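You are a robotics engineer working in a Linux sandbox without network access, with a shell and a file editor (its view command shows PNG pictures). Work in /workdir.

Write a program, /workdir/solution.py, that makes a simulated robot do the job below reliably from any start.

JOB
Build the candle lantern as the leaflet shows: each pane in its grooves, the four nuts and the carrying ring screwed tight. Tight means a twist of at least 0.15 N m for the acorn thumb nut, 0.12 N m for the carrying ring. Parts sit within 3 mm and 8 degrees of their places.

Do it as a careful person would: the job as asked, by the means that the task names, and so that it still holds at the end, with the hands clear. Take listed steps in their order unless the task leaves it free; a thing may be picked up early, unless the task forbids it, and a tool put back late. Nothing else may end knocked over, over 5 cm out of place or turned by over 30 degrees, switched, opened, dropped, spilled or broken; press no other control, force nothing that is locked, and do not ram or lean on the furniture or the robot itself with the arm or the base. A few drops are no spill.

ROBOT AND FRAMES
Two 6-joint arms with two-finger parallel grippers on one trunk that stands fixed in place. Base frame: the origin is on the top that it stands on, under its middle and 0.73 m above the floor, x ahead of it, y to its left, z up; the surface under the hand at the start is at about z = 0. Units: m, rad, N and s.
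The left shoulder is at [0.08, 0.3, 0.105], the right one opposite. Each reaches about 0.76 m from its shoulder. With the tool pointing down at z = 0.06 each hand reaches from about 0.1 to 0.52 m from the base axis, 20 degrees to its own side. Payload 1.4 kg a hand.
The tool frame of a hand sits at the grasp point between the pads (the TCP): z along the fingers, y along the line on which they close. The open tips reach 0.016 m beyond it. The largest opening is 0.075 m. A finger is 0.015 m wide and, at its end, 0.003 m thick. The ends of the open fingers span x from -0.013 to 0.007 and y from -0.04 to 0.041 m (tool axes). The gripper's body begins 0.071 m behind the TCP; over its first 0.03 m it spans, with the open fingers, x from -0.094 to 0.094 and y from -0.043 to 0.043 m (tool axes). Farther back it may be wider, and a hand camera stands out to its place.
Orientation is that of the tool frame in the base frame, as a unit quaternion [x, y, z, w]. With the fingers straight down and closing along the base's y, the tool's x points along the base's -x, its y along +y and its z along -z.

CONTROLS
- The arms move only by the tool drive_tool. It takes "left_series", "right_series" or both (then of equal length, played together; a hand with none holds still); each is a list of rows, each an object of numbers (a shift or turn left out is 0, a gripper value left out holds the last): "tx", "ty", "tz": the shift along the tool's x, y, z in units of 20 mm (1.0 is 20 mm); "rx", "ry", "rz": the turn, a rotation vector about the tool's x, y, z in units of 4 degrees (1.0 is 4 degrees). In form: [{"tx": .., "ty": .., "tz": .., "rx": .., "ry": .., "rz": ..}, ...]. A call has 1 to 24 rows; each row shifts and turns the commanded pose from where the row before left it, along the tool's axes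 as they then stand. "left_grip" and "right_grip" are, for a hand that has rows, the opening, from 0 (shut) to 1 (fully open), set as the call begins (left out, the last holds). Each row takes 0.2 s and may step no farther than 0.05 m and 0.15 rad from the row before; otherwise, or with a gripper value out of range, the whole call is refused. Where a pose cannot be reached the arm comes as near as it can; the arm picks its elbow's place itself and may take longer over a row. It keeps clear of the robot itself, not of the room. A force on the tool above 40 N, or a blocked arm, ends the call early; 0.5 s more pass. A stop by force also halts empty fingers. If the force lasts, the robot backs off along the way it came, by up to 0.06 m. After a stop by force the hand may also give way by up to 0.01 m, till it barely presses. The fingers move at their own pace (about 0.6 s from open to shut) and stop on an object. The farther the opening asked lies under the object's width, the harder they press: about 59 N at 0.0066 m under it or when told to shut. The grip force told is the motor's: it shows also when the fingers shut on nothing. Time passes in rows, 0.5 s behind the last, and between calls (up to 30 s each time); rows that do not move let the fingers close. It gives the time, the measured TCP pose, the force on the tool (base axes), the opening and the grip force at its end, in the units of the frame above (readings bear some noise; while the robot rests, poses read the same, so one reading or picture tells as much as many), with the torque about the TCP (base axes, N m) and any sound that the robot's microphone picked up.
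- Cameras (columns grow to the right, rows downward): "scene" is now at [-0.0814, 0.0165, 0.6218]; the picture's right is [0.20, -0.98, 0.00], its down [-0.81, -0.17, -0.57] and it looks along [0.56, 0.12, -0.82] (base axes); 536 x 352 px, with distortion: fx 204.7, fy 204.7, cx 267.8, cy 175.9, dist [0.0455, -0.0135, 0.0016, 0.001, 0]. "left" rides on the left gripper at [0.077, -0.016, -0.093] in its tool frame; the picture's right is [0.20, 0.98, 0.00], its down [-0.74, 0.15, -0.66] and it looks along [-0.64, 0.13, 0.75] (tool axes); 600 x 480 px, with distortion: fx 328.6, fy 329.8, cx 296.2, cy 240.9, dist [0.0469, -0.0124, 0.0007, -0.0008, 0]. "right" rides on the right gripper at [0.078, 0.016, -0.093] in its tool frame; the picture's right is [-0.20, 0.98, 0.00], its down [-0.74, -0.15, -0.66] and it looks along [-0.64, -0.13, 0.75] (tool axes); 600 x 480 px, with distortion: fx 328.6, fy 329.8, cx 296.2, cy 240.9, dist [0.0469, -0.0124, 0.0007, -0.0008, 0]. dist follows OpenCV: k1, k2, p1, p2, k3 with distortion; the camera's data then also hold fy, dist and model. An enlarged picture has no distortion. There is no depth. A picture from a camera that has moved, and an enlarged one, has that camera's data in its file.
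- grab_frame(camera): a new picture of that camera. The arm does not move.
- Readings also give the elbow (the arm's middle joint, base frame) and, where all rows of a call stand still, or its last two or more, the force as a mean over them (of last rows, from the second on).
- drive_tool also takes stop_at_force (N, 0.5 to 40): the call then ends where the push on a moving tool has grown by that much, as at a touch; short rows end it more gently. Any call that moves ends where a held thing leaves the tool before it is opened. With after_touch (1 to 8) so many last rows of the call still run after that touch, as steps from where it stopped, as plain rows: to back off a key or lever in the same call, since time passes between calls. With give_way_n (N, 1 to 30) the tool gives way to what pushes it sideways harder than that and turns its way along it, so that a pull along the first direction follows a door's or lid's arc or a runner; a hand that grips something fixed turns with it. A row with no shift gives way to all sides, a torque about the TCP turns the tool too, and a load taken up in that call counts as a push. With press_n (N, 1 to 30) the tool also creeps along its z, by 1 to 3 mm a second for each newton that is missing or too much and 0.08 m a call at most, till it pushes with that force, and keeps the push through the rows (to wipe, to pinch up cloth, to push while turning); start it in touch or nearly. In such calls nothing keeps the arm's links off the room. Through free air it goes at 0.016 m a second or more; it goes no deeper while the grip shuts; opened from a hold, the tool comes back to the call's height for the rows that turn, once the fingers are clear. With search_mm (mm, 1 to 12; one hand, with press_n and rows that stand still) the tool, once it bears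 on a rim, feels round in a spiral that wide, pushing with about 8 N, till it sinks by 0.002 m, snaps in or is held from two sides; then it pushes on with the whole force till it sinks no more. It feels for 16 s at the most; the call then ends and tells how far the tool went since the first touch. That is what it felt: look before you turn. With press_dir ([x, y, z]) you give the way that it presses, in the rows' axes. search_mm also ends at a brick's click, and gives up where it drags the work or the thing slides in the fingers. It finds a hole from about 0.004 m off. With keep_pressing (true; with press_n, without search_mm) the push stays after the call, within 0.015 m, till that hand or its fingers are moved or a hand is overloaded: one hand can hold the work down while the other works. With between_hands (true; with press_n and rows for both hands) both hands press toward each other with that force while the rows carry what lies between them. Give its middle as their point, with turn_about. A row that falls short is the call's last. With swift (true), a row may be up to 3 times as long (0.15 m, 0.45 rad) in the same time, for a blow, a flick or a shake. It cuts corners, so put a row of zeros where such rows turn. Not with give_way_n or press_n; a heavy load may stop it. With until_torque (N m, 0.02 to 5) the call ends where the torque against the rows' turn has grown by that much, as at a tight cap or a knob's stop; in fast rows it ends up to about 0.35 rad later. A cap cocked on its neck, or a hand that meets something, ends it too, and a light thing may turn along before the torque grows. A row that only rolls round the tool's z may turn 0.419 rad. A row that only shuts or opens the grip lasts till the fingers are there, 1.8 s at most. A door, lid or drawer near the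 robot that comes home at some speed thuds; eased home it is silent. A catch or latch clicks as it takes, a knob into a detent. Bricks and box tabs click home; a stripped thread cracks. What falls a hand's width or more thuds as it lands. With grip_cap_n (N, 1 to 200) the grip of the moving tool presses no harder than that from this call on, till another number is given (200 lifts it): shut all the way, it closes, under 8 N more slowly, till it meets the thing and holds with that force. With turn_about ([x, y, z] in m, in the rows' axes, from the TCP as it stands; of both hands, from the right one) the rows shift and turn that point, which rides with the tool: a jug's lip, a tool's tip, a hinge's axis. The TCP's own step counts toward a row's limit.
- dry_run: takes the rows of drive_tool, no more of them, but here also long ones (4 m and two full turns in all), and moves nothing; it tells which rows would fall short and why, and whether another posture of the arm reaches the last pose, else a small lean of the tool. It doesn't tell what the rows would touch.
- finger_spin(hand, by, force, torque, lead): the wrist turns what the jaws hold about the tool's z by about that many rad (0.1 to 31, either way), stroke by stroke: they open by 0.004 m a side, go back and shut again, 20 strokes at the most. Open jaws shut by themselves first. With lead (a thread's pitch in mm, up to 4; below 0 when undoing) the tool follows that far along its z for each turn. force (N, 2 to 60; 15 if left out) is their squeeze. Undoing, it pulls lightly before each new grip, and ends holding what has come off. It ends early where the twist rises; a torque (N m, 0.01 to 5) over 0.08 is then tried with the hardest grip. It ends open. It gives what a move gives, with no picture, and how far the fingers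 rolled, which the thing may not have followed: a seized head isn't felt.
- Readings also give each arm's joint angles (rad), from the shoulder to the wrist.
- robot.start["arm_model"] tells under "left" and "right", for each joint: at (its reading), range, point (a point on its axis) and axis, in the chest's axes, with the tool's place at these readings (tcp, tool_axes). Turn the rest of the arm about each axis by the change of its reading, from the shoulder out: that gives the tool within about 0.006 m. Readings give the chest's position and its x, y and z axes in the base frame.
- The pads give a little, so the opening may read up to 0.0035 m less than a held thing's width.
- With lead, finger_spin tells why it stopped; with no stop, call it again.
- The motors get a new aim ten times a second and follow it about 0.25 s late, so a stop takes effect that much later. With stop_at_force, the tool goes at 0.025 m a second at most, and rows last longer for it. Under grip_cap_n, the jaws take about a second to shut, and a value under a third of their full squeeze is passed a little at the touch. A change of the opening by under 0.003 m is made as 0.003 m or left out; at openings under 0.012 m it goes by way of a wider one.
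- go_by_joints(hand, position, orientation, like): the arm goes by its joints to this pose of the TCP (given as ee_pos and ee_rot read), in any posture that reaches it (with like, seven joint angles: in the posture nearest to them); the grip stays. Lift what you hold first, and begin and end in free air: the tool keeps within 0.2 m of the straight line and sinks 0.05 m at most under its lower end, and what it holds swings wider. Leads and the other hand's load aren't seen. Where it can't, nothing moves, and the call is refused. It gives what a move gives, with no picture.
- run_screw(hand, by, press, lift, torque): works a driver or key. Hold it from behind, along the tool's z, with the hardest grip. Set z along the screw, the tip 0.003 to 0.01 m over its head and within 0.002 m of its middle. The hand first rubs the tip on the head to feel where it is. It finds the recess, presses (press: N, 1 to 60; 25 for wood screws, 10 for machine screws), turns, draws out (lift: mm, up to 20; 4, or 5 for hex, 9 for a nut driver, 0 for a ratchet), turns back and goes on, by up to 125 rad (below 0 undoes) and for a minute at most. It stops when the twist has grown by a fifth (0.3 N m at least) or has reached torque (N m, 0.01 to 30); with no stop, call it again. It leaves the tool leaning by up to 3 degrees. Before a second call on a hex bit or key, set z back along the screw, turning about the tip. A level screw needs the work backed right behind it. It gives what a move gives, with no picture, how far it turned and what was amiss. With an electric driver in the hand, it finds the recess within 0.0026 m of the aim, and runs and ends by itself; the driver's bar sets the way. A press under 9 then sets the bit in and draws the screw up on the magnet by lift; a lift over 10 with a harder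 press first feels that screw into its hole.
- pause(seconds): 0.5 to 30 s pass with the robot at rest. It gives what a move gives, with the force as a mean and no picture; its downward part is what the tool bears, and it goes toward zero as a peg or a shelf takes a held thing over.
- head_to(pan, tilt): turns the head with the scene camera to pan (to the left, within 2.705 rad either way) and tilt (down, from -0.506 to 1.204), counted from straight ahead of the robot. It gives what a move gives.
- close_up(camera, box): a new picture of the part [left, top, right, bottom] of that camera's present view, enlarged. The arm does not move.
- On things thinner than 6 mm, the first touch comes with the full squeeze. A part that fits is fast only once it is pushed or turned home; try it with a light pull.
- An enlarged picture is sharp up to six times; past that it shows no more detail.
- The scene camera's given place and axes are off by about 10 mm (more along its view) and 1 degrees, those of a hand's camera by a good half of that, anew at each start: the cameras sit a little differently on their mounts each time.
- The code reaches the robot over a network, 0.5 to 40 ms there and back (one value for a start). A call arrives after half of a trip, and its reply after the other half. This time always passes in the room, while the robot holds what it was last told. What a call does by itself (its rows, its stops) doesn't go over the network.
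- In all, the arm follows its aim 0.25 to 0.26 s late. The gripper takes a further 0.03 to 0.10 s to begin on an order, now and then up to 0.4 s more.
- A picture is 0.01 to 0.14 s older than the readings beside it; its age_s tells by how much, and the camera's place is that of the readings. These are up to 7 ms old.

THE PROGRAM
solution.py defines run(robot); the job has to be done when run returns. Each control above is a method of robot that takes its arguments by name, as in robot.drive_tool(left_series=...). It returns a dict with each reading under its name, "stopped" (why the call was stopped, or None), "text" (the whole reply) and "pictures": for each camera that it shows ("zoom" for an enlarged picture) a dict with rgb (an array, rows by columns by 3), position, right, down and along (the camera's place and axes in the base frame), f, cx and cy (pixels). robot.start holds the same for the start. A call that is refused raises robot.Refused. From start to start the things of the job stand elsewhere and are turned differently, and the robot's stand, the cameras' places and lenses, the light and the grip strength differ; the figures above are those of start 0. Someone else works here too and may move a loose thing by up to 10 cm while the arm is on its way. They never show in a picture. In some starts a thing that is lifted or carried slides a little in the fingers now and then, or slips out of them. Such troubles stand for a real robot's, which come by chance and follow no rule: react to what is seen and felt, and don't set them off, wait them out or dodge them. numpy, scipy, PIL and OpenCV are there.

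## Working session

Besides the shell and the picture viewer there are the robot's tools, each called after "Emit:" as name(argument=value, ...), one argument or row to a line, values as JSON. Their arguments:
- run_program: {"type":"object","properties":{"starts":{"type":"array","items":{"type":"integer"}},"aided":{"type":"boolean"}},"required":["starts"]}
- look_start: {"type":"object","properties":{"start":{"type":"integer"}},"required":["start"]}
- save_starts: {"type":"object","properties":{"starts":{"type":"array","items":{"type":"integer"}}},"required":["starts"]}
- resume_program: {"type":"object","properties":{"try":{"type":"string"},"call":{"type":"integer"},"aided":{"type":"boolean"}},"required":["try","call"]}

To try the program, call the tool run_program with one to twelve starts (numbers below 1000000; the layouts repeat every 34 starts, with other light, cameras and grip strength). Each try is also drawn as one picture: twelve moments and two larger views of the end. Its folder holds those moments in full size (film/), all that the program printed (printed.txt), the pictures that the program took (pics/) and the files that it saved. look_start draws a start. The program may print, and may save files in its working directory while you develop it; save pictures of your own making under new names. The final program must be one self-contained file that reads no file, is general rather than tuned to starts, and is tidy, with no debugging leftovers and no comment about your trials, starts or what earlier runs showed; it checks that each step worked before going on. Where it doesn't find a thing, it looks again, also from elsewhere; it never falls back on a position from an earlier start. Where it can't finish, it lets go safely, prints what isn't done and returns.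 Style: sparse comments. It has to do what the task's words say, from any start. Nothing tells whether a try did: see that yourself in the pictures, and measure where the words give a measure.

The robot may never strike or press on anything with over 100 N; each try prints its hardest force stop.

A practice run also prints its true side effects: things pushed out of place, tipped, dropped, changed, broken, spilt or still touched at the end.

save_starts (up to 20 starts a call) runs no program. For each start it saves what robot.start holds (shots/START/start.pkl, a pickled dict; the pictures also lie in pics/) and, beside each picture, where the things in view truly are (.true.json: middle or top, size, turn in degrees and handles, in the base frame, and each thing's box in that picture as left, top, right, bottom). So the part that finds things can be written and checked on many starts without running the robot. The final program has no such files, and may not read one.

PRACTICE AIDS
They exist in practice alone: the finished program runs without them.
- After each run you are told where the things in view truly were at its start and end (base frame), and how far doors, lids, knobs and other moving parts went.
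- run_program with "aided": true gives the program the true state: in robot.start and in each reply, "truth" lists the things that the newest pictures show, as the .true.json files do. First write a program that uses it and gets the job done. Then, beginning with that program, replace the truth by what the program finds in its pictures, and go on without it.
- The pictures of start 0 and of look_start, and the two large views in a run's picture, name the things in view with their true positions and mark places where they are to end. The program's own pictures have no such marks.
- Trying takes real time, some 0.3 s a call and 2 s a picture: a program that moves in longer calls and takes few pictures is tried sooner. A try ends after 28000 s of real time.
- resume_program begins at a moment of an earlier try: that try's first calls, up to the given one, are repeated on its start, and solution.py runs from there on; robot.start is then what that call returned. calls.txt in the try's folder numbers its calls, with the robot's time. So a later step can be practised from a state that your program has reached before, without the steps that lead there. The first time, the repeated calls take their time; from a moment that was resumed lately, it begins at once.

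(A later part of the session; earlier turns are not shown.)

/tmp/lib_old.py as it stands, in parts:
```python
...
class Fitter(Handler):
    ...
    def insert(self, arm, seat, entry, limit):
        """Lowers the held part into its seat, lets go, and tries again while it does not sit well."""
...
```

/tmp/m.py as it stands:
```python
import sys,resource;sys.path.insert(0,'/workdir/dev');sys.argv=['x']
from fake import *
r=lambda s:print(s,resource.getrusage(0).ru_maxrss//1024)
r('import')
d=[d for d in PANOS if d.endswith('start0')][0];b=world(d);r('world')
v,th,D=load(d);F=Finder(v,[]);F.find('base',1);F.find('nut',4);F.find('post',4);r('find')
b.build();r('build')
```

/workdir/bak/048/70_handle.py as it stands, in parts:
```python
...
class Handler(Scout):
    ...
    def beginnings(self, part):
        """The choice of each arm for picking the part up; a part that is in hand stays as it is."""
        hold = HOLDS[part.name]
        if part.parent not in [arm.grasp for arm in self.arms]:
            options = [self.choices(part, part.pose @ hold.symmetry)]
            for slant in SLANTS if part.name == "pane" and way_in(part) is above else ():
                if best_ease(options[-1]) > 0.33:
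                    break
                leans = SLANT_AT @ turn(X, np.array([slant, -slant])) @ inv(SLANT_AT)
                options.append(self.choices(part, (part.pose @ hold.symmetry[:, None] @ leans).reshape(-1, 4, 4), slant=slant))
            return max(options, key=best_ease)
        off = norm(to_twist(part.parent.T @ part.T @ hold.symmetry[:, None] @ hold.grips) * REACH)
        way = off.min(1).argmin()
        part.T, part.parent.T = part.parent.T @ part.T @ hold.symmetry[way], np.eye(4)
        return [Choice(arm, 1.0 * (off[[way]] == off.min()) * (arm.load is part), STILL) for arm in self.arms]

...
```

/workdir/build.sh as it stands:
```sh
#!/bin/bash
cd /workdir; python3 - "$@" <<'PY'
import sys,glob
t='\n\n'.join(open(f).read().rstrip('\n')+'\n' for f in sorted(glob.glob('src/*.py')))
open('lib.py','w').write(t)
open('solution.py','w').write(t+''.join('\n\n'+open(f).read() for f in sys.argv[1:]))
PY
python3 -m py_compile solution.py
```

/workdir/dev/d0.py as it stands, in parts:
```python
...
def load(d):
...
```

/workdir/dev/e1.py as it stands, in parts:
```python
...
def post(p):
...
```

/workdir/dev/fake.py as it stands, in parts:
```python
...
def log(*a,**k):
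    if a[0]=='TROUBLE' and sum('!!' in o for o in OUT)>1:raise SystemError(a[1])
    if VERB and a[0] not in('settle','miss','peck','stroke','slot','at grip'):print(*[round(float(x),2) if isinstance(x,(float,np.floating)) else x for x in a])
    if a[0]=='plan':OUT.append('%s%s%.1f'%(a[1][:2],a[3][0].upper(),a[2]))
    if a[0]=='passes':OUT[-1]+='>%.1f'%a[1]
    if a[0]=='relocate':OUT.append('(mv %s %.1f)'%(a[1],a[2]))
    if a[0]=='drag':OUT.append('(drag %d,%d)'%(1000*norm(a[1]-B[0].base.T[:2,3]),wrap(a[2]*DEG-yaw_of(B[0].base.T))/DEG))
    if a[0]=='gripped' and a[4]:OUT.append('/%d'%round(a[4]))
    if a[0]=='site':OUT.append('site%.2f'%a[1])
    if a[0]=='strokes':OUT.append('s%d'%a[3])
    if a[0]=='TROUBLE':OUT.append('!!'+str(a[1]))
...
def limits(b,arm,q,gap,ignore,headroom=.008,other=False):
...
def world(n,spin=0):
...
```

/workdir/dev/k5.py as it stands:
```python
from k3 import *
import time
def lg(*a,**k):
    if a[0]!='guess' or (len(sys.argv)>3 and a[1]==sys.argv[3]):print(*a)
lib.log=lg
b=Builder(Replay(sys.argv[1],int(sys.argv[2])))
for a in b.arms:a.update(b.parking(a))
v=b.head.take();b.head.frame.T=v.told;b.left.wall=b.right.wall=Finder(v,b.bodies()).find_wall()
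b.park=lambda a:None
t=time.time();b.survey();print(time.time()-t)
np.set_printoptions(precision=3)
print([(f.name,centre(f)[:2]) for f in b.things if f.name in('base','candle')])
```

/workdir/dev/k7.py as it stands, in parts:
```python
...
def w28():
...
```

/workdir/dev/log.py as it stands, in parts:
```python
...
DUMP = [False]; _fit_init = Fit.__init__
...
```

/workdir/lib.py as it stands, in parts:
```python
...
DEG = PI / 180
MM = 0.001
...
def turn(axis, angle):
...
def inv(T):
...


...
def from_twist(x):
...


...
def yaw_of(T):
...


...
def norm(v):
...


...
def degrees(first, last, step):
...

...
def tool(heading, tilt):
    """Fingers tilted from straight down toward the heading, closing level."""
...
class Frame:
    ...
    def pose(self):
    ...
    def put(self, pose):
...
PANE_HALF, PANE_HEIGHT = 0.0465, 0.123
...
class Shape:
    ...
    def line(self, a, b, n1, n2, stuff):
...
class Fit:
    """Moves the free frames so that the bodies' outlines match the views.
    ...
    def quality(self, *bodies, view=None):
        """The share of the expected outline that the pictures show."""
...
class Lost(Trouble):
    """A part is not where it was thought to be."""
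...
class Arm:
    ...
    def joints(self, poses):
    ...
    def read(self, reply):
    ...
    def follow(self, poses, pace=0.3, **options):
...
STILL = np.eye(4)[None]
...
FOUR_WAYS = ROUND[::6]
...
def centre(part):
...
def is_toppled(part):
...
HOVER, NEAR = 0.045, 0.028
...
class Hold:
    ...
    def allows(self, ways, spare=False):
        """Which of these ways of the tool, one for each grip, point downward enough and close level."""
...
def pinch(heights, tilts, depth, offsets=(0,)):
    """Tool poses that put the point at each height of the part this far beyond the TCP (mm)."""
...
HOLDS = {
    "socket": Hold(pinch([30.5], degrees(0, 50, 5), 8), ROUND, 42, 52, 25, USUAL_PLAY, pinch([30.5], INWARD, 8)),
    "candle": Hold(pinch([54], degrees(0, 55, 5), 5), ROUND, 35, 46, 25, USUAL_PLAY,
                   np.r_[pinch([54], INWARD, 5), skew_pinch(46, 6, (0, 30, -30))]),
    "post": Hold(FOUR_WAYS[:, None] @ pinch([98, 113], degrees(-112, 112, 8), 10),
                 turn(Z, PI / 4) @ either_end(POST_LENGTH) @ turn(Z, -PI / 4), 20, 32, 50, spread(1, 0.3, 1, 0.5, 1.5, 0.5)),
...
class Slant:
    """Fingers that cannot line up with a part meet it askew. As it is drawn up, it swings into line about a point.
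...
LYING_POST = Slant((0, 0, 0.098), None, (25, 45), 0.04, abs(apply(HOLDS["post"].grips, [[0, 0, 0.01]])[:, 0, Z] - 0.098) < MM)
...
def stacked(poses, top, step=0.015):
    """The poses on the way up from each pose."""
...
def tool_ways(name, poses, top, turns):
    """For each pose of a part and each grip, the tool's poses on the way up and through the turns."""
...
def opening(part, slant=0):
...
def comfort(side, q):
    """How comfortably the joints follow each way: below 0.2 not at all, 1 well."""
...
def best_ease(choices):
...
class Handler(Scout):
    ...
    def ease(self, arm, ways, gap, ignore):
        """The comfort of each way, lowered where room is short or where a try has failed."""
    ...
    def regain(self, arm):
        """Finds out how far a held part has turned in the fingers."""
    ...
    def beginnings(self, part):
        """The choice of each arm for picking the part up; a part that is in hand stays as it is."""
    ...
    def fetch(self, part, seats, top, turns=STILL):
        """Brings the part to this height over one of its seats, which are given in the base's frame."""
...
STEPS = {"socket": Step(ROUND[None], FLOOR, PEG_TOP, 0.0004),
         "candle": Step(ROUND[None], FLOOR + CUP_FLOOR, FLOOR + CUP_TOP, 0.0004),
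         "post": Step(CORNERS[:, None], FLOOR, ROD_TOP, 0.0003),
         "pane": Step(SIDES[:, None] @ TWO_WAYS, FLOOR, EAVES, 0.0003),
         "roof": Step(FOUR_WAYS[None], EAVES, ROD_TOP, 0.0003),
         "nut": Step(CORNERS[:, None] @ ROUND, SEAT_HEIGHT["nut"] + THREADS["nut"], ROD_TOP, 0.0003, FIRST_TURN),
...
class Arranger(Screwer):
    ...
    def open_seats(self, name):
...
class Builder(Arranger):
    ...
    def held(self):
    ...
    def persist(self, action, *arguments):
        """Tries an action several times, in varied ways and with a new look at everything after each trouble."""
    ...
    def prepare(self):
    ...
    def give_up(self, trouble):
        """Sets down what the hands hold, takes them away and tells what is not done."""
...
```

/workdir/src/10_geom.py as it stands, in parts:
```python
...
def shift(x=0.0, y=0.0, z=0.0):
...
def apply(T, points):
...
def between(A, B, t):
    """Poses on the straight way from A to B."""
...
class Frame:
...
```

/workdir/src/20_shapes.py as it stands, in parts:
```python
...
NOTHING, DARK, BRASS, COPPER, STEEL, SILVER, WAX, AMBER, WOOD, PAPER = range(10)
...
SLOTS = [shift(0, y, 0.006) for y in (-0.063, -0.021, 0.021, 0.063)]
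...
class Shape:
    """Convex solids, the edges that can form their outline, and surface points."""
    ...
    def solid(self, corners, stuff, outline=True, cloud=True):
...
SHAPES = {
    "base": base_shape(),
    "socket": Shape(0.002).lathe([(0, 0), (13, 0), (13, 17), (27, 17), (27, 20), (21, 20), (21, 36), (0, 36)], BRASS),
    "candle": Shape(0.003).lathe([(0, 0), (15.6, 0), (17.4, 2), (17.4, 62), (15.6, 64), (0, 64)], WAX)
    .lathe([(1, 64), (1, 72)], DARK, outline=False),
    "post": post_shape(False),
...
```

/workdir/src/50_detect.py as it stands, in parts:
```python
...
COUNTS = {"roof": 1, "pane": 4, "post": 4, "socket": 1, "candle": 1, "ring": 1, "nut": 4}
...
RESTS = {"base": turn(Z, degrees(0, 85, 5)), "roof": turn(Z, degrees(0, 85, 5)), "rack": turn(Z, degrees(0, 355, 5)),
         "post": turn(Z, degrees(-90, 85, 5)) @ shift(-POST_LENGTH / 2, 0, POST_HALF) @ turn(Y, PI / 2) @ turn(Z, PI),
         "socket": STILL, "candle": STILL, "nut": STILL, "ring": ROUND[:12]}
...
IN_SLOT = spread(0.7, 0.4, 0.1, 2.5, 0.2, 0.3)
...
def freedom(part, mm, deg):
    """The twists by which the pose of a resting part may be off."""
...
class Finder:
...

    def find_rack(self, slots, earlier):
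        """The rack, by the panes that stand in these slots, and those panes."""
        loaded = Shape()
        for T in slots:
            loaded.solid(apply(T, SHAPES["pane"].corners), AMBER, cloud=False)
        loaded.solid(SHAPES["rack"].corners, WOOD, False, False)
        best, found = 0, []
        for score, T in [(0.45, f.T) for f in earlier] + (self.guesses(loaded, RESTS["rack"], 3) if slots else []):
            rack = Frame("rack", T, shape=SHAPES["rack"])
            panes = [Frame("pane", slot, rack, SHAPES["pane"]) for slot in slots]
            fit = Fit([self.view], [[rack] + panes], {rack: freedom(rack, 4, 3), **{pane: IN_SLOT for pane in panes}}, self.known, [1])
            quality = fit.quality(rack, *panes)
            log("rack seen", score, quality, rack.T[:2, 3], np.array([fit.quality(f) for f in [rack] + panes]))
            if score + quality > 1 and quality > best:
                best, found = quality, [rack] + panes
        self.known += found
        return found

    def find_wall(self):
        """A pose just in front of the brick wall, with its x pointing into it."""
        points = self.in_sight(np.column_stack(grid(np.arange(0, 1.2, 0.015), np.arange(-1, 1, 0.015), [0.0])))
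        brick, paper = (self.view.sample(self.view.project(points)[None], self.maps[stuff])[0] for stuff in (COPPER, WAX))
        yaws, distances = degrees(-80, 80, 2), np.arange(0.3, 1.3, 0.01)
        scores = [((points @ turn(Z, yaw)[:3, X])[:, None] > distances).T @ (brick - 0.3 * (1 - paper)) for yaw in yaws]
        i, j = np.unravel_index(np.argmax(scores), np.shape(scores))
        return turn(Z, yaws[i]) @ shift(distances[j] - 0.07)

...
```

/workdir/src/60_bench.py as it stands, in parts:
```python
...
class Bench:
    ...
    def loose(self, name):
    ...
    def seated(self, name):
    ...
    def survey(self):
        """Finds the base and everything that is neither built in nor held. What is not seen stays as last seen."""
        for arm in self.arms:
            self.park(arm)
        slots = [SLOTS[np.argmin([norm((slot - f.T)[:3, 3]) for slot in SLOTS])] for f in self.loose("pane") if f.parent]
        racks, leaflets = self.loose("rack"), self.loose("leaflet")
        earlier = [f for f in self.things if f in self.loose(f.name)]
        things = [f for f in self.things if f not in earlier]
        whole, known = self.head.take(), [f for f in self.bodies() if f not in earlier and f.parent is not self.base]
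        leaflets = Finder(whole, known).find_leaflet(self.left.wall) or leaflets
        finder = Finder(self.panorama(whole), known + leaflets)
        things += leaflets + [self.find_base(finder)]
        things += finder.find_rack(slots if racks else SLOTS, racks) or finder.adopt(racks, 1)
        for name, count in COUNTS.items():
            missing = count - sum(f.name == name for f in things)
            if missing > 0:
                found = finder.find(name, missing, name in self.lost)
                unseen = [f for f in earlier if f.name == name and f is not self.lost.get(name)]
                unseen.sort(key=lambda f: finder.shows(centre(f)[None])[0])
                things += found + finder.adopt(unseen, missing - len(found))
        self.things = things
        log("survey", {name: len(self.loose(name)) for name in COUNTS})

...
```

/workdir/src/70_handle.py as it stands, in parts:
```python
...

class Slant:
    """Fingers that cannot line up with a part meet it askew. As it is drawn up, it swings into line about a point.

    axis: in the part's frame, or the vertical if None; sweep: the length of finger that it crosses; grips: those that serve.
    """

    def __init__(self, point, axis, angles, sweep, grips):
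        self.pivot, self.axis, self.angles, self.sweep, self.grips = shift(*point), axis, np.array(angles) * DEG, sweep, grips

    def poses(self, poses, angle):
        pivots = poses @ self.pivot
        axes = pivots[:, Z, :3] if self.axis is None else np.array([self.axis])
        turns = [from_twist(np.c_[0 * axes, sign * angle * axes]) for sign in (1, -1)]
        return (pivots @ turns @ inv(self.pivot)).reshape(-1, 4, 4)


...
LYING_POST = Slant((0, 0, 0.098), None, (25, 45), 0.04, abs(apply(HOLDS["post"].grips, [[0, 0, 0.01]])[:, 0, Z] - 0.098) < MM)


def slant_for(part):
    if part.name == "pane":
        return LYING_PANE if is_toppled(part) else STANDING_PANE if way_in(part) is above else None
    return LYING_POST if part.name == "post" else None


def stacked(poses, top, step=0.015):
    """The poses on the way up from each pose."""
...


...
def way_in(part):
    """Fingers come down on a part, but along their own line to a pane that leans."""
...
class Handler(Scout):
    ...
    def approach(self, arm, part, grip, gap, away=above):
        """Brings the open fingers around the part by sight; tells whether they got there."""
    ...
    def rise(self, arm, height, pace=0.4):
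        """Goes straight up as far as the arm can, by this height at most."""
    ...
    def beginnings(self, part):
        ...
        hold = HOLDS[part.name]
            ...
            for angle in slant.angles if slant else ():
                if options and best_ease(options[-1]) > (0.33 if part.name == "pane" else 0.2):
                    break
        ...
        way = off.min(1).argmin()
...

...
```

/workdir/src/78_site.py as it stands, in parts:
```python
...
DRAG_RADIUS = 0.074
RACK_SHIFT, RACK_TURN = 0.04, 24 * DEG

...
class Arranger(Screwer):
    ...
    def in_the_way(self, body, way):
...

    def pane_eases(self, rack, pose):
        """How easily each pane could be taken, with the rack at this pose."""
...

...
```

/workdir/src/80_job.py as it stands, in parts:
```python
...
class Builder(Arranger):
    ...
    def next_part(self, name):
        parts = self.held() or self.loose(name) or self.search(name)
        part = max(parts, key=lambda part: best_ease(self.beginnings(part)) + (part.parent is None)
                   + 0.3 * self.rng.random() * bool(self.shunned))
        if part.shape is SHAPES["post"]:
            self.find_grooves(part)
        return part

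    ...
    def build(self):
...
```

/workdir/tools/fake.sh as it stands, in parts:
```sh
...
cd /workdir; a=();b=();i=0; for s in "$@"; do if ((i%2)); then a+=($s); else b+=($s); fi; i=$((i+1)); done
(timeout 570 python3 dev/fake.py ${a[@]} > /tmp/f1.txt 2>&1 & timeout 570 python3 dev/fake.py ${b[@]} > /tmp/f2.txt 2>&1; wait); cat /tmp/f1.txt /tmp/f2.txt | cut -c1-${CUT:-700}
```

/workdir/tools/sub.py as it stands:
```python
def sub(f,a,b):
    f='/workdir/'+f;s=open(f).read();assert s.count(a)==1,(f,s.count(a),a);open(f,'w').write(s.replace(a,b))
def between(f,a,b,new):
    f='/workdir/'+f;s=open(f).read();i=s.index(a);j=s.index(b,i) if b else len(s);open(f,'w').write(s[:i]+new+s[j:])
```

```bash
cd /workdir; python3 - <<'E'
import json
d=json.load(open(f'/workdir/shots/11/pics/000_scene.true.json'))
for t in d:
    if 'pane' in t['name'] or 'rack' in t['name']: print(str(t)[:200])
E
grep -n "pane\|survey\|TROUBLE" runs/048_start113/log.txt | cut -c1-170 | head -30; ls runs/048_start113/pics | head -12; grep -n "SLOTS\|\"rack\"" src/20_shapes.py; python3 tools/m.py /tmp/a.png 2 1.5 $(ls runs/048_start113/pics/*_scene.png | sed -n 2p) $(ls runs/044_start28/pics/*_scene.png | sed -n 2p)
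```

```text
2:[28 c13 39s cpu10] survey {'roof': 1, 'pane': 4, 'post': 4, 'socket': 1, 'candle': 1, 'ring': 1, 'nut': 4}
8:[85 c68 194s cpu20] survey {'roof': 1, 'pane': 4, 'post': 4, 'socket': 1, 'candle': 1, 'ring': 1, 'nut': 4}
37:[152 c107 295s cpu30] survey {'roof': 1, 'pane': 4, 'post': 4, 'socket': 1, 'candle': 1, 'ring': 1, 'nut': 4}
223:[408 c386 1023s cpu43] plan pane 0.625 right [0.0, 1.21, 0.86, 1.15]
224:[409 c388 1028s cpu43] locate pane 0.879 [ 0.52  0.25  0.88  0.01 -0.97 -0.24] [ 0.57 -0.16  0.33  0.01  0.08 -0.02]
225:[411 c390 1030s cpu43] locate pane 0.921 [ 0.54 -0.54  0.05 -0.21 -0.41 -0.01] [ 0.32  0.34 -0.14 -0.03  0.04  0.02]
228:[416 c393 1034s cpu43] gripped pane 2.2 57.3 0.0 [ 0.9 -1.9  0.9]
229:[419 c401 1062s cpu43] inspect pane [0.84, 0.94, 0.88, 0.97] 0.494 [-0.26  0.15  0.29  0.11 -0.64 -0.11] [-1.57  0.23  0.52 -0.24  0.11 -0.05] [-0.52 -0.08  0.02  0.0
230:[420 c404 1077s cpu44] inspect pane [0.85, 0.94, 0.79, 0.84, 0.96, 0.96] 0.162 [-0.48  0.03  0.63  0.02 -0.53 -0.12] [-1.9   0.21 -0.05 -0.17 -0.12 -0.25] [ 0.47 -0.1
232:[423 c408 1082s cpu44] inspect pane [0.87, 0.96, 0.82, 0.8, 0.96, 0.94] 0.157 [-0.07 -0.03  0.2  -0.02  0.12 -0.03] [ 0.1  -0.02 -0.08  0.11 -0.08  0.04] [-0.    0.1 
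235:[428 c413 1091s cpu44] inspect pane [0.89, 0.95, 0.76, 0.87, 0.95, 0.96] 0.153 [ 0.07 -0.01 -0.15  0.03 -0.05  0.06] [ 0.08 -0.98  0.14  0.12  0.15  0.21] [-0.12  0.2
237:[432 c418 1097s cpu45] inspect pane [0.85, 0.94, 0.78, 0.83, 0.96, 0.96] 0.153 [ 0.12  0.02 -0.08  0.02  0.01  0.03] [ 0.01  0.12  0.05 -0.05  0.06 -0.06] [-0.14 -0.1
243:[438 c425 1114s cpu45] inspect pane [0.91, 0.93, 0.88, 0.91, 0.96, 0.95] 0.156 [ 0.28  0.07 -0.23  0.08 -0.01  0.07] [ 0.05  0.69  0.28 -0.08 -0.07 -0.29] [ 0.13 -0.2
249:[444 c434 1141s cpu46] sits pane 0.855 [ 0.61 -0.12 -0.89  0.07 -1.44  0.45]
251:[446 c434 1141s cpu46] plan pane 0.675 right [0.0, 1.14, 0.86, 1.13]
252:[447 c436 1146s cpu46] locate pane 0.897 [ 0.33 -0.48 -0.33  0.08 -0.85 -0.13] [ 0.06  0.31 -0.29 -0.03  0.07  0.02]
253:[449 c438 1149s cpu46] locate pane 0.912 [ 0.4   0.32  0.14 -0.17 -0.11  0.26] [ 0.26 -0.21 -0.07  0.02  0.03 -0.01]
256:[454 c441 1153s cpu46] gripped pane 2.2 56.7 0.0 [ 0.3 -0.4  0.7]
257:[457 c449 1180s cpu46] inspect pane [0.88, 0.9, 0.89, 0.96] 0.471 [ 0.72 -0.04 -0.86  0.01  0.02  0.06] [-0.79  1.2  -1.11 -0.07  0.01 -0.24] [ 1.04 -0.37 -0.    0.02
258:[458 c452 1193s cpu47] inspect pane [0.9, 0.88, 0.88, 0.88, 0.96, 0.93] 0.19 [-0.04 -0.4   0.29 -0.21  0.49 -0.02] [ 0.45  1.24 -1.03  0.01 -0.5  -0.22] [ 0.53 -0.1  
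261:[462 c456 1201s cpu47] inspect pane [0.9, 0.83, 0.77, 0.9, 0.95, 0.9] 0.186 [-0.06 -0.02 -0.1   0.02 -0.12 -0.02] [-0.73 -1.14  0.18  0.06 -0.04  0.32] [0.04 0.03 0. 
263:[467 c462 1208s cpu48] inspect pane [0.9, 0.89, 0.8, 0.89, 0.95, 0.93] 0.188 [ 0.34  0.1  -0.38  0.08 -0.07  0.1 ] [ 0.1  -0.35  1.03  0.07  0.3  -0.27] [-0.09  0.23 
269:[473 c469 1227s cpu48] inspect pane [0.91, 0.88, 0.78, 0.91, 0.95, 0.93] 0.189 [ 0.16  0.05 -0.26  0.05 -0.19  0.01] [ 0.21  0.71 -0.32 -0.11  0.05 -0.11] [-0.39  0.2
275:[479 c478 1260s cpu49] sits pane 0.889 [-0.    0.02 -0.87 -0.01  0.66 -1.  ]
277:[481 c478 1260s cpu49] plan pane 0.0 left [0.0, 1.44, 0.86, 0.0]
279:[483 c480 1265s cpu49] locate pane 0.938 [ 2.6   0.5   0.    0.62 -0.   -0.28] [ 1.68 -0.3  -0.17  0.08  0.36 -0.03]
280:[485 c482 1268s cpu49] locate pane 0.933 [ 0.35 -0.05 -0.    0.07  0.   -0.1 ] [ 0.15  0.03 -0.31 -0.   -0.01 -0.  ]
283:[490 c484 1271s cpu49] gripped pane 2.2 57.4 0.0 [-1.4  0.9  0.3]
284:[491 c492 1311s cpu49] locate pane 0.953 [-0.26 -0.15 -0.6   0.12 -0.11  0.19] [-0.9  -1.46 -1.68  0.12 -0.48  0.31]
285:[494 c495 1315s cpu49] locate pane 0.941 [-0.02 -0.01 -0.12 -0.1   0.19  0.1 ] [-0.11 -0.35 -0.07  0.07  0.01 -0.05]
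000_left.json
000_left.png
000_right.json
000_right.png
000_scene.json
000_scene.png
008_scene.json
008_scene.png
009_scene.json
009_scene.png
010_zoom.json
010_zoom.png
15:SLOTS = [shift(0, y, 0.006) for y in (-0.063, -0.021, 0.021, 0.063)]
245:    "rack": Shape(0.006).box((-0.06, 0.06), (-0.085, 0.085), (0, 0.03), WOOD),Traceback (most recent call last):
  File "<stdin>", line 4, in <module>
TypeError: string indices must be integers, not 'str'
```

View /tmp/a.png

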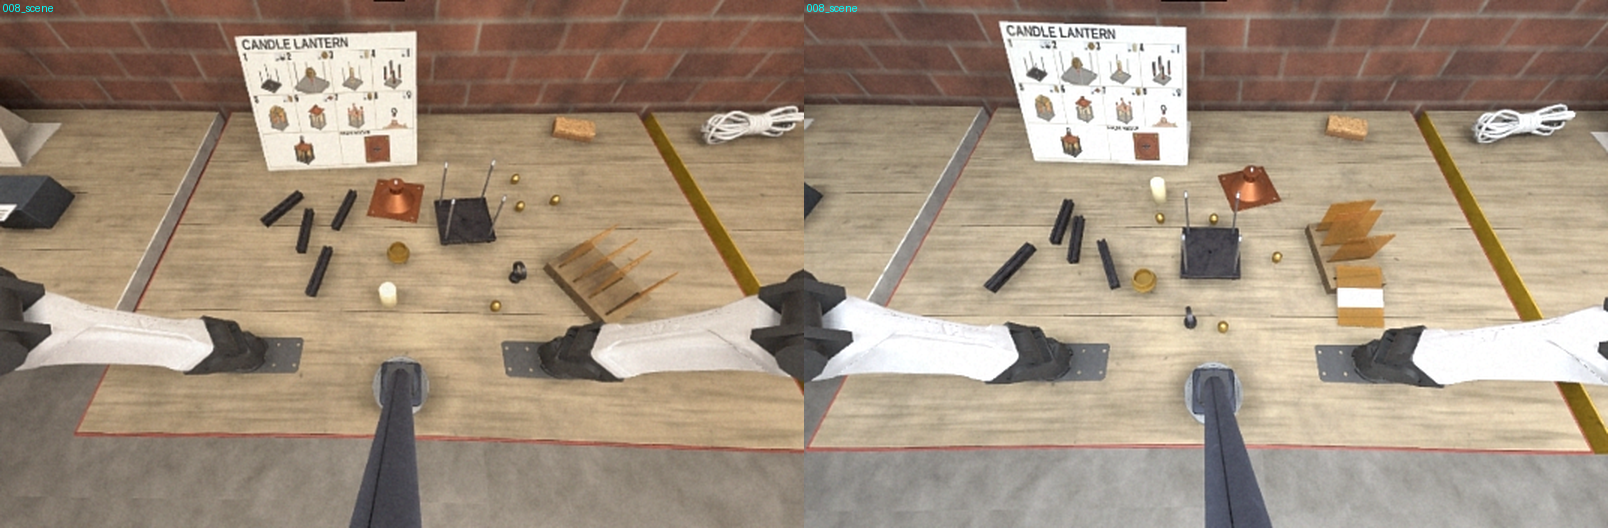

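```bash
cd /workdir; python3 - <<'E'
import sys;sys.path.insert(0,'tools')
from sub import *
f='src/50_detect.py'
between(f,'    def find_rack(self','    def find_wall','''    def fit_rack(self, T, slots):
        """The quality of the rack near this pose, and the rack with those panes that show in these slots."""
        rack = Frame("rack", T, shape=SHAPES["rack"])
        panes = [Frame("pane", slot, rack, SHAPES["pane"]) for slot in slots]
        fit = Fit([self.view], [[rack] + panes], {rack: freedom(rack, 4, 3), **{pane: IN_SLOT for pane in panes}}, self.known, [1])
        log("rack seen", fit.quality(rack, *panes), rack.T[:2, 3], np.array([fit.quality(f) for f in [rack] + panes]))
        return fit.quality(rack, *panes), [rack] + [pane for pane in panes if fit.quality(pane) > 0.25]

    def find_rack(self, slots, earlier):
        """The rack, by the panes that stand in these slots, and those panes."""
        loaded = Shape()
        for T in slots:
            loaded.solid(apply(T, SHAPES["pane"].corners), AMBER, cloud=False)
        loaded.solid(SHAPES["rack"].corners, WOOD, False, False)
        guesses = [(0.45, f.T) for f in earlier] + (self.guesses(loaded, RESTS["rack"], 3) if slots else [])
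        fits = [(score, self.fit_rack(T, slots)) for score, T in guesses]
        rated = [fit for score, fit in fits if score + fit[0] > 1]
        if not rated:
            return []
        rack = max(rated, key=first_of)[1][0]
        rated += [self.fit_rack(rack.T @ shift(y=side * SLOT_PITCH), slots) for side in (1, -1)]
        found = max(rated, key=first_of)[1]
        self.known += found
        return found

''')
sub('src/20_shapes.py','SLOTS = [shift(0, y, 0.006) for y in (-0.063, -0.021, 0.021, 0.063)]','SLOT_PITCH = 0.042\nSLOTS = [shift(0, k * SLOT_PITCH, 0.006) for k in (-1.5, -0.5, 0.5, 1.5)]')
sub('src/60_bench.py','''        racks, leaflets = self.loose("rack"), self.loose("leaflet")
''','''        if sum(f.name == "pane" for f in self.things) < COUNTS["pane"] and not self.seated("pane"):
            slots = SLOTS
        racks, leaflets = self.loose("rack"), self.loose("leaflet")
''')
sub('src/60_bench.py','find_rack(slots if racks else SLOTS, racks)','find_rack(slots, racks)')
E
grep -n "lambda item: item\[0\]\|lambda plan: plan\[0\]\|lambda item: -item\[0\]\|lambda option: -option" src/*.py; sed -n 1,40p src/10_geom.py
```

```text
src/50_detect.py:120:        for score, T in sorted(found, key=lambda item: -item[0]):
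src/50_detect.py:182:        return self.adopt([part for _, part in sorted(rated, key=lambda item: -item[0])], count)
src/60_bench.py:300:        quality, fit, base = max(rated, key=lambda item: item[0], default=(0, None, None))
src/60_bench.py:324:            quality, base.T = max(rated, key=lambda item: item[0])
src/70_handle.py:151:    return max(plans, key=lambda plan: plan[0])
src/70_handle.py:316:        for _, first, k, pose in sorted(options, key=lambda option: -option[0])[:150]:
src/77_screw.py:93:        return max(plans, key=lambda plan: plan[0])[1:]
src/78_site.py:94:        return max(plans, key=lambda plan: plan[0])
"""Builds the candle lantern: socket, candle, posts, panes, roof, nuts, ring.

Every part has a shape model whose outline is fitted to the pictures. The arms
are calibrated against the lantern base, and each part is lined up by sight
before it is lowered into its place.
"""
import contextlib
import functools
import itertools
import os

os.environ.setdefault("OMP_NUM_THREADS", "1")
os.environ.setdefault("OPENBLAS_NUM_THREADS", "1")

import cv2
import numpy as np
from scipy.linalg import block_diag
from scipy.sparse.csgraph import dijkstra
from scipy.spatial import ConvexHull
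from scipy.spatial.distance import cdist
from scipy.spatial.transform import Rotation

cv2.setNumThreads(1)
PI = np.pi
DEG = PI / 180
MM = 0.001
X, Y, Z = 0, 1, 2


class Trouble(Exception):
    """A step did not work out."""


# ---------------------------------------------------------------- geometry

def turn(axis, angle):
    angle = np.asarray(angle, float)
    T = np.zeros(angle.shape + (4, 4))
    i, j = (axis + 1) % 3, (axis + 2) % 3
    T[..., axis, axis] = T[..., 3, 3] = 1
```

```bash
cd /workdir; sed -i 's/key=lambda item: item\[0\]/key=first_of/; s/key=lambda plan: plan\[0\]/key=first_of/' src/*.py; sed -i 's/^import os$/import operator\nimport os/; s/^X, Y, Z = 0, 1, 2$/X, Y, Z = 0, 1, 2\nfirst_of = operator.itemgetter(0)/' src/10_geom.py; ./build.sh; sed -i "s/in('base','candle')/in('base','candle','pane','rack')/" dev/k5.py; f(){ python3 -c "
import sys,re
for l in sys.stdin: print(re.sub(r'(\d\.\d\d\d)\d+',r'\1',l.strip())[:420])"; }; (python3 dev/k5.py 048_start113 8 pane 2>&1 | f > /tmp/o1 & python3 dev/k5.py 044_start28 8 pane 2>&1 | f > /tmp/o2; wait); cat /tmp/o1 /tmp/o2
```

```text
discover [np.float64(0.883), np.float64(0.080), np.float64(0.894)]
rack seen 0.606 [ 0.19 -0.43] [0.14 0.69 0.83 0.84 0.61]
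rack seen 0.347 [ 0.19 -0.46] [0.13 0.41 0.42 0.47 0.34]
rack seen 0.654 [ 0.16 -0.46] [0.35 0.92 0.95 0.95 0.1 ]
rack seen 0.455 [ 0.13 -0.48] [0.2  0.95 0.95 0.12 0.08]
rack seen 0.915 [ 0.2  -0.44] [0.76 0.87 0.92 0.95 0.95]
survey {'roof': 1, 'pane': 4, 'post': 4, 'socket': 1, 'candle': 1, 'ring': 1, 'nut': 4}
14.157
[('base', array([ 0.384, -0.178])), ('rack', array([ 0.202, -0.436])), ('pane', array([ 0.255, -0.407])), ('pane', array([ 0.218, -0.427])), ('pane', array([ 0.186, -0.445])), ('pane', array([ 0.144, -0.467])), ('candle', array([0.177, 0.011]))]
discover [np.float64(0.895), np.float64(0.106), np.float64(0.164)]
rack seen 0.614 [ 0.28 -0.31] [0.53 0.77 0.66 0.86 0.17]
rack seen 0.609 [ 0.28 -0.31] [0.51 0.14 0.87 0.69 0.75]
rack seen 0.554 [ 0.32 -0.31] [0.3  0.16 0.77 0.68 0.87]
rack seen 0.365 [ 0.24 -0.32] [0.24 0.7  0.64 0.19 0.04]
rack seen 0.559 [ 0.32 -0.31] [0.31 0.16 0.77 0.69 0.87]
guess pane [0.27 0.16 0.31 0.16 0.34] [ 1.26  0.4  20.83 21.38 -4.82 -3.13]
guess pane True 0.421 0.923 [ 0.19 -0.34] -94.864
guess pane True 0.421 0.492 [ 0.19 -0.33] 77.477
guess pane True 0.360 0.5 [ 0.2  -0.63] 99.177
guess pane True 0.360 0.517 [ 0.2  -0.65] -80.132
guess pane True 0.357 0.289 [ 0.19 -0.7 ] -177.942
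guess pane True 0.357 0.385 [ 0.19 -0.7 ] 11.741
guess pane True 0.339 0.657 [-0.03 -0.7 ] 175.629
guess pane True 0.339 0.695 [-0.02 -0.7 ] -1.524
guess pane True 0.707 0.929 [ 0.18 -0.32] 89.116
guess pane True 0.707 0.449 [ 0.18 -0.32] -92.743
guess pane True 0.400 0.510 [-0.03 -0.66] 179.334
guess pane True 0.400 0.322 [-0.03 -0.66] -2.268
guess pane True 0.360 0.277 [-0.02 -0.67] 116.582
guess pane True 0.360 0.127 [-0.02 -0.63] -90.671
guess pane True 0.357 0.350 [ 0.18 -0.66] -176.103
guess pane True 0.357 0.289 [ 0.18 -0.66] 8.552
survey {'roof': 1, 'pane': 4, 'post': 4, 'socket': 1, 'candle': 1, 'ring': 1, 'nut': 4}
17.495
[('base', array([ 0.288, -0.013])), ('rack', array([ 0.283, -0.31 ])), ('pane', array([ 0.342, -0.301])), ('pane', array([ 0.307, -0.307])), ('pane', array([ 0.258, -0.313])), ('pane', array([ 0.178, -0.318])), ('candle', array([0.455, 0.115]))]
```

```bash
cd /workdir; python3 - <<'E'
import sys;sys.path.insert(0,'tools')
from sub import *
sub('src/80_job.py','best_ease(self.beginnings(part)) + (part.parent is None)\n                   + 0.3','best_ease(self.beginnings(part)) + (part.parent is None) - is_toppled(part)\n                   + 0.3')
E
./build.sh; cat > dev/k10.py <<'E'
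from fake import *
np.set_printoptions(precision=3)
b=world(27);P=b.loose('post');p=max(P,key=lambda f:centre(f)[0]);print(centre(p),p.pose[:3,2],b.left.wall[:2,3],yaw_of(b.left.wall)/DEG,[(f.name,centre(f)[:2]) for f in b.things if norm(centre(f)-centre(p))<.3])
for f in P+b.loose('socket'):
    if f is not p:b.things.remove(f)
hold=HOLDS['post'];arm=b.left
for a in (25,35,45,55,65):
    poses=LYING_POST.poses(p.pose@hold.symmetry,a*DEG)
    W=tool_ways('post',poses,HOVER,STILL);al=hold.allows(W,True)&LYING_POST.grips;W=W[al];q=arm.joints(W);c=comfort(1,q);gap=opening(p,a*DEG)
    e=b.ease(arm,W,gap,[p]);print(a,al.sum(),gap,(c>.2).sum(),c.max(),e.max())
    for k in np.argsort(-c)[:3]:print('   ',c[k].round(2),e[k].round(2),W[k,0,:3,2],W[k,0,:3,3],q[k,0],limits(b,arm,q[k],gap,[p]))
E
python3 dev/k10.py
```

```text
[0.656 0.465 0.01 ] [ 0.309 -0.951  0.   ] [ 0.468 -0.452] -44.0 [('socket', array([0.676, 0.304])), ('post', array([0.462, 0.294])), ('post', array([0.6  , 0.215])), ('post', array([0.537, 0.358])), ('post', array([0.656, 0.465])), ('nut', array([0.531, 0.225])), ('ring', array([0.387, 0.413]))]
25 80 0.05065230632619994 0 -1.199429973799423 0.0
    -1.2 0.0 [-0.299  0.321 -0.899] [0.67  0.428 0.019] [ 0.067  1.406  0.24   1.795 -0.347  0.834] f-table-20
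    -1.2 0.0 [-0.024  0.026 -0.999] [0.667 0.431 0.02 ] [ 0.146  1.331  0.24   1.59  -0.029  0.966] f-table-19
    -1.2 0.0 [-0.118  0.127 -0.985] [0.668 0.43  0.02 ] [ 0.117  1.352  0.24   1.654 -0.14   0.93 ] f-table-21
35 80 0.06000830152838839 0 -0.07793464796226188 0.0
    -0.08 0.0 [ 0.612 -0.461 -0.643] [0.639 0.503 0.016] [ 0.579  1.204  0.773  0.781  0.805 -2.082] h-table-12 f-table-9
    -1.2 0.0 [ 0.083 -0.063 -0.995] [0.666 0.432 0.02 ] [0.183 1.317 0.24  1.513 0.077 0.826] f-table-18
    -1.2 0.0 [-0.139  0.105 -0.985] [0.668 0.43  0.02 ] [ 0.13   1.356  0.24   1.671 -0.122  0.768] f-table-23
45 80 0.072 0 -0.2409774160128697 0.0
    -0.24 0.0 [ 0.683 -0.348 -0.643] [0.638 0.502 0.016] [0.467 1.089 0.76  0.678 0.666 0.72 ] h-table-5
    -0.35 0.0 [ 0.304  0.596 -0.743] [0.664 0.425 0.017] [-0.005  1.148  0.796  0.814 -0.641  2.165] h-table+5 f-table+6
    -0.5 0.0 [ 0.348  0.683 -0.643] [0.663 0.424 0.016] [-0.027  1.107  0.975  0.586 -0.764  2.209] h-table-12 f-table-9
55 80 0.075 2 0.9245081877963287 0.0
    0.92 -0.34 [ 0.733 -0.224 -0.643] [0.638 0.501 0.016] [0.444 0.967 1.013 0.441 0.543 0.532] h-table-5
    0.32 -0.37 [ 0.461  0.612 -0.643] [0.662 0.425 0.016] [ 0.085  1.038  0.869  0.563 -0.607 -0.623] h-table-5
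    -0.98 0.0 [ 0.337  0.447 -0.829] [0.664 0.427 0.018] [ 0.045  1.04   0.926  0.769 -0.446  2.354] 
65 80 0.075 2 1.4951983349591302 0.0
    1.5 -0.31 [ 0.76  -0.093 -0.643] [0.637 0.5   0.016] [0.416 0.896 1.161 0.288 0.404 0.367] h-table-5
    1.14 -0.33 [ 0.56   0.522 -0.643] [0.661 0.426 0.016] [ 0.11   0.943  1.067  0.37  -0.475 -0.447] h-table-5
    0.15 0.0 [ 0.664 -0.082 -0.743] [0.638 0.5   0.017] [0.396 1.019 0.85  0.609 0.338 0.401] 
```

```bash
cd /workdir; cat > dev/k11.py <<'E'
from fake import *
np.set_printoptions(precision=3)
b=world(27);P=b.loose('post');p=max(P,key=lambda f:centre(f)[0])
for f in P+b.loose('socket'):
    if f is not p:b.things.remove(f)
arm=b.left;R=[]
for a in (35,40,45,50,55):
 for h in (80,98,110):
  for t in (36,39,42,45):
   for off in (4,7,10):
    for sg in (1,-1):
     G=FOUR_WAYS@pinch([h],np.array([sg*t*DEG]),10,[-sg*off])
     S=Slant((0,0,h*MM),None,(a,),0,None);poses=S.poses(p.pose@HOLDS['post'].symmetry,a*DEG)
     T=(poses[:,None]@G).reshape(-1,4,4);T=T[(abs(T[:,2,1])<.1)&(T[:,2,2]<-.3)]
     W=stacked(T,HOVER,.025);q=arm.joints(W);c=comfort(1,q);e=b.ease(arm,W,.07,[p]);k=e.argmax()
     if e[k]>.2:R.append((e[k].round(2),a,h,sg*t,off,c[k].round(2),W[k,0,:3,2].round(2),limits(b,arm,q[k],.07,[p])))
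for a in (35,40,45,50,55):
  for r in sorted([r for r in R if r[1]==a],key=lambda r:-r[0])[:7]:print(*r)
E
python3 dev/k11.py; grep -n "HANDS\|FINGERS" -A4 src/20_shapes.py | head -40
```

```text
0.25 50 80 -39 10 0.65 [ 0.72 -0.29 -0.63] h-table+3
0.24 50 98 -39 10 0.48 [ 0.72 -0.29 -0.63] h-table+3
0.23 50 80 -42 4 0.22 [ 0.69 -0.28 -0.67] h-table+4
0.23 50 110 -39 10 0.34 [ 0.72 -0.29 -0.63] h-table+3
0.6 55 80 -42 10 0.59 [ 0.71 -0.22 -0.67] 
0.59 55 80 -42 7 0.64 [ 0.71 -0.22 -0.67] 
0.51 55 98 -42 7 0.5 [ 0.71 -0.22 -0.67] 
0.47 55 98 -42 10 0.45 [ 0.71 -0.22 -0.67] 
0.4 55 110 -42 7 0.39 [ 0.71 -0.22 -0.67] 
0.35 55 80 -42 4 0.69 [ 0.71 -0.22 -0.67] h-table+4
0.35 55 110 -42 10 0.33 [ 0.71 -0.22 -0.67] 
227:FINGERS = {side: finger_shape(side) for side in (1, -1)}
228:HANDS = {side: hand_shape(side) for side in (1, -1)}
229-ARM_LINKS = {1: plain((-32, 32, -38, 38, 25, 298)),
230-             2: plain((-90, -30, -36, 36, -20, 277), (-60, 34, -48, 48, -34, 34)),
231-             3: plain((-35, 35, -40, 40, -35, 40), (-90, 40, -35, 35, 40, 108))}
232-PEDESTAL = plain((-45, 50, -48, 48, -105, 35), (-38, 38, -112, 112, -105, -100))
```

```bash
cd /workdir; python3 - <<'E'
import sys;sys.path.insert(0,'tools')
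from sub import *
f='src/70_handle.py'
between(f,'class Slant:','def stacked','''class Slant:
    """Fingers that cannot line up with a pane meet it askew. As it is drawn up, it swings into line.

    It swings about an axis through a point; sweep is the length of finger that it crosses, and only some grips serve.
    """

    def __init__(self, point, axis, angles, sweep, grips):
        self.pivot, self.axis, self.angles, self.sweep, self.grips = shift(*point), axis, np.array(angles) * DEG, sweep, grips

    def poses(self, poses, angle):
        turns = from_twist(np.outer((angle, -angle), np.r_[0, 0, 0, self.axis]))
        return (poses @ self.pivot @ turns[:, None] @ inv(self.pivot)).reshape(-1, 4, 4)


STANDING_PANE = Slant((0, 0, 0.11), (1, 0, 0), (6, 12), 0.027, HOLDS["pane"].grips[:, Z, 3] >= 0.11)
LYING_PANE = Slant((0.041, 0, 0.058), tool(0, -60 * DEG)[:3, X], (40,), 0.015, HOLDS["pane"].grips[:, X, 3] > 0.044)


def slant_for(part):
    if part.name != "pane":
        return None
    return LYING_PANE if is_toppled(part) else STANDING_PANE if way_in(part) is above else None


''')
sub(f,'best_ease(options[-1]) > (0.33 if part.name == "pane" else 0.2)','best_ease(options[-1]) > 0.33')
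f='src/78_site.py'
sub(f,'RACK_SHIFT, RACK_TURN =','''RAKES = (shift(0.04, 0, -0.002) @ tool(0, degrees(20, 55, 5))[:, None] @ FOUR_WAYS[1::2] @ shift(z=-0.016)).reshape(-1, 4, 4)
RAKE_GAP = 0.003
RACK_SHIFT, RACK_TURN =''')
sub(f,'    def pane_eases','''    def rake(self, post):
        """Draws a post that no grip can reach sideways toward the middle of the table, with nearly shut fingers."""
        middle, out = centre(post), np.cross(post.pose[:3, Z], [0, 0, 1])
        out *= np.sign(out @ (middle - (0.28, 0, 0)))
        pulls = shift(*np.outer(-out, np.linspace(0, 0.15, 16)))
        while len(pulls) > 5 and self.in_the_way(post, pulls @ post.pose):
            pulls = pulls[:-1]
        hooks = shift(*middle) @ turn(Z, np.arctan2(out[Y], out[X])) @ RAKES
        arm = self.left if middle[Y] > 0 else self.right
        ease = np.minimum(self.ease(arm, stacked(hooks, HOVER), RAKE_GAP, ()), self.ease(arm, pulls @ hooks[:, None], RAKE_GAP, [post]))
        log("rake", len(pulls), ease)
        if ease.max() > 0.2:
            if self.approach(arm, post, inv(post.pose) @ hooks[np.minimum(ease, 0.5).argmax()], RAKE_GAP):
                arm.follow(pulls @ arm.commanded, 0.15)
                post.put(pulls[-3] @ post.pose)
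            self.rise(arm, HOVER)
        raise Lost(post, "is out of reach")

    def pane_eases''')
sub('src/80_job.py','''        if part.shape is SHAPES["post"]:
''','''        if name == "post" and best_ease(self.beginnings(part)) < 0.2:
            self.rake(part)
        if part.shape is SHAPES["post"]:
''')
s=open('dev/fake.py').read().replace("    if a[0]=='site'","    if a[0]=='rake':OUT.append('(rake %d %s)'%(a[1],a[2].round(2)))\n    if a[0]=='site'").replace("sum('!!' in o for o in OUT)>1","sum('!!' in o for o in OUT)>2");open('dev/fake.py','w').write(s)
E
./build.sh; cat > dev/k12.py <<'E'
from k7 import *
b,p=w28();OUT.clear()
try:b.build()
except Exception:OUT.append(traceback.format_exc()[-300:])
print(' '.join(OUT))
b=world(28);P=b.loose('pane');print([centre(f).round(3) for f in P])
p=P[0];p.parent=None;p.T=shift(.19,-.304,.024)@turn(Z,-92*DEG)@turn(X,-70*DEG)@shift(z=-PANE_HEIGHT/2)
print(best_ease(b.beginnings(p)))
for f in sorted(P[1:],key=lambda f:centre(f)[0]):
    print('ease of it',best_ease(b.beginnings(f)));b.things.remove(f);print(best_ease(b.beginnings(p)))
E
(T=250 W=1 timeout 280 python3 dev/fake.py 27 > /tmp/o1 2>&1 & timeout 280 python3 dev/k12.py > /tmp/o2 2>&1; wait); cat /tmp/o1 /tmp/o2
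```

```text
27 site0.00 (drag 205,102) (mv post 0.2) (mv nut 1.0) (mv nut 1.0) site0.00 (drag 52,2) (mv post 0.2) site0.81 soL0.0 (mv socket 0.8) soL0.8 caL1.1 site0.81 (mv post 0.2) poL0.0>0.9 poL0.0>0.7 poL0.0>0.4 (rake 16 [0.   0.   0.   0.   0.   0.   0.   0.   0.54 0.75 0.81 0.94 0.67 0.66 0.53 0.25]) !!the post is out of reach poL0.0>0.3 paR0.6 paL0.0>1.0 paR0.9 paL0.8 roL1.1 nuR1.1 s140 nuR1.1 s135 nuL1.1 s135 nuL1.0 s140 riL1.1 s110 sim 1398s cpu 51s
paL0.0>0.4 /40 roL1.1 nuL1.1 s145 nuR1.1 s140 nuL1.1 s135 nuL0.0 (mv nut 1.1) nuR1.1 s135 riR1.1 s115
[array([ 0.224, -0.308,  0.067]), array([ 0.266, -0.301,  0.067]), array([ 0.316, -0.295,  0.067]), array([ 0.351, -0.289,  0.067])]
0.3673901763042179
ease of it 0.8140728629477588
0.3673901763042179
ease of it 0.566508960018226
0.3673901763042179
ease of it 0.726626886550453
0.3673901763042179
```

```bash
cd /workdir; cat > dev/r6.py <<'E'
@guarded
def run(robot):
    DUMP[0] = False; BAD[0] = 4
    b = Builder(robot)
    def far_post():
        part = max(b.loose("post"), key=lambda f: norm(centre(f)[:2] - (0.06, 0.3)) * (centre(f)[1] > 0.3))
        if best_ease(b.beginnings(part)) < 0.2: b.rake(part)
        log("ease now", best_ease(b.beginnings(part)), centre(part))
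    def hard_pane():
        part = b.held()[0] if b.held() else min(b.loose("pane"), key=lambda f: abs(best_ease(b.beginnings(f)) - 0.25) - is_toppled(f))
        log("chosen", centre(part), is_toppled(part))
        arm, seat = b.fetch(part, b.open_seats("pane"), STEPS["pane"].top)
        b.regain(arm)
    try:
        b.prepare()
        log("calibrated", b.misses, b.base.T[:2, 3], yaw_of(b.base.T) / DEG, [(f.name, centre(f)) for f in b.things if f.name in ("pane", "post")])
        DUMP[0] = True
        if b.base.T[0, 3] < 0.13:
            b.persist(far_post)
            b.persist(b.place_base, 0.5)
        else:
            b.persist(b.place_base, 0.5)
            b.persist(b.place_rack, b.loose("rack")[0].T)
            b.persist(hard_pane)
        print("FINISHED", robot.n)
    except b.troubles as trouble:
        b.give_up(trouble)
E
./build.sh dev/log.py dev/r6.py; python3 -c "import solution"
```

```text
(no output)
```

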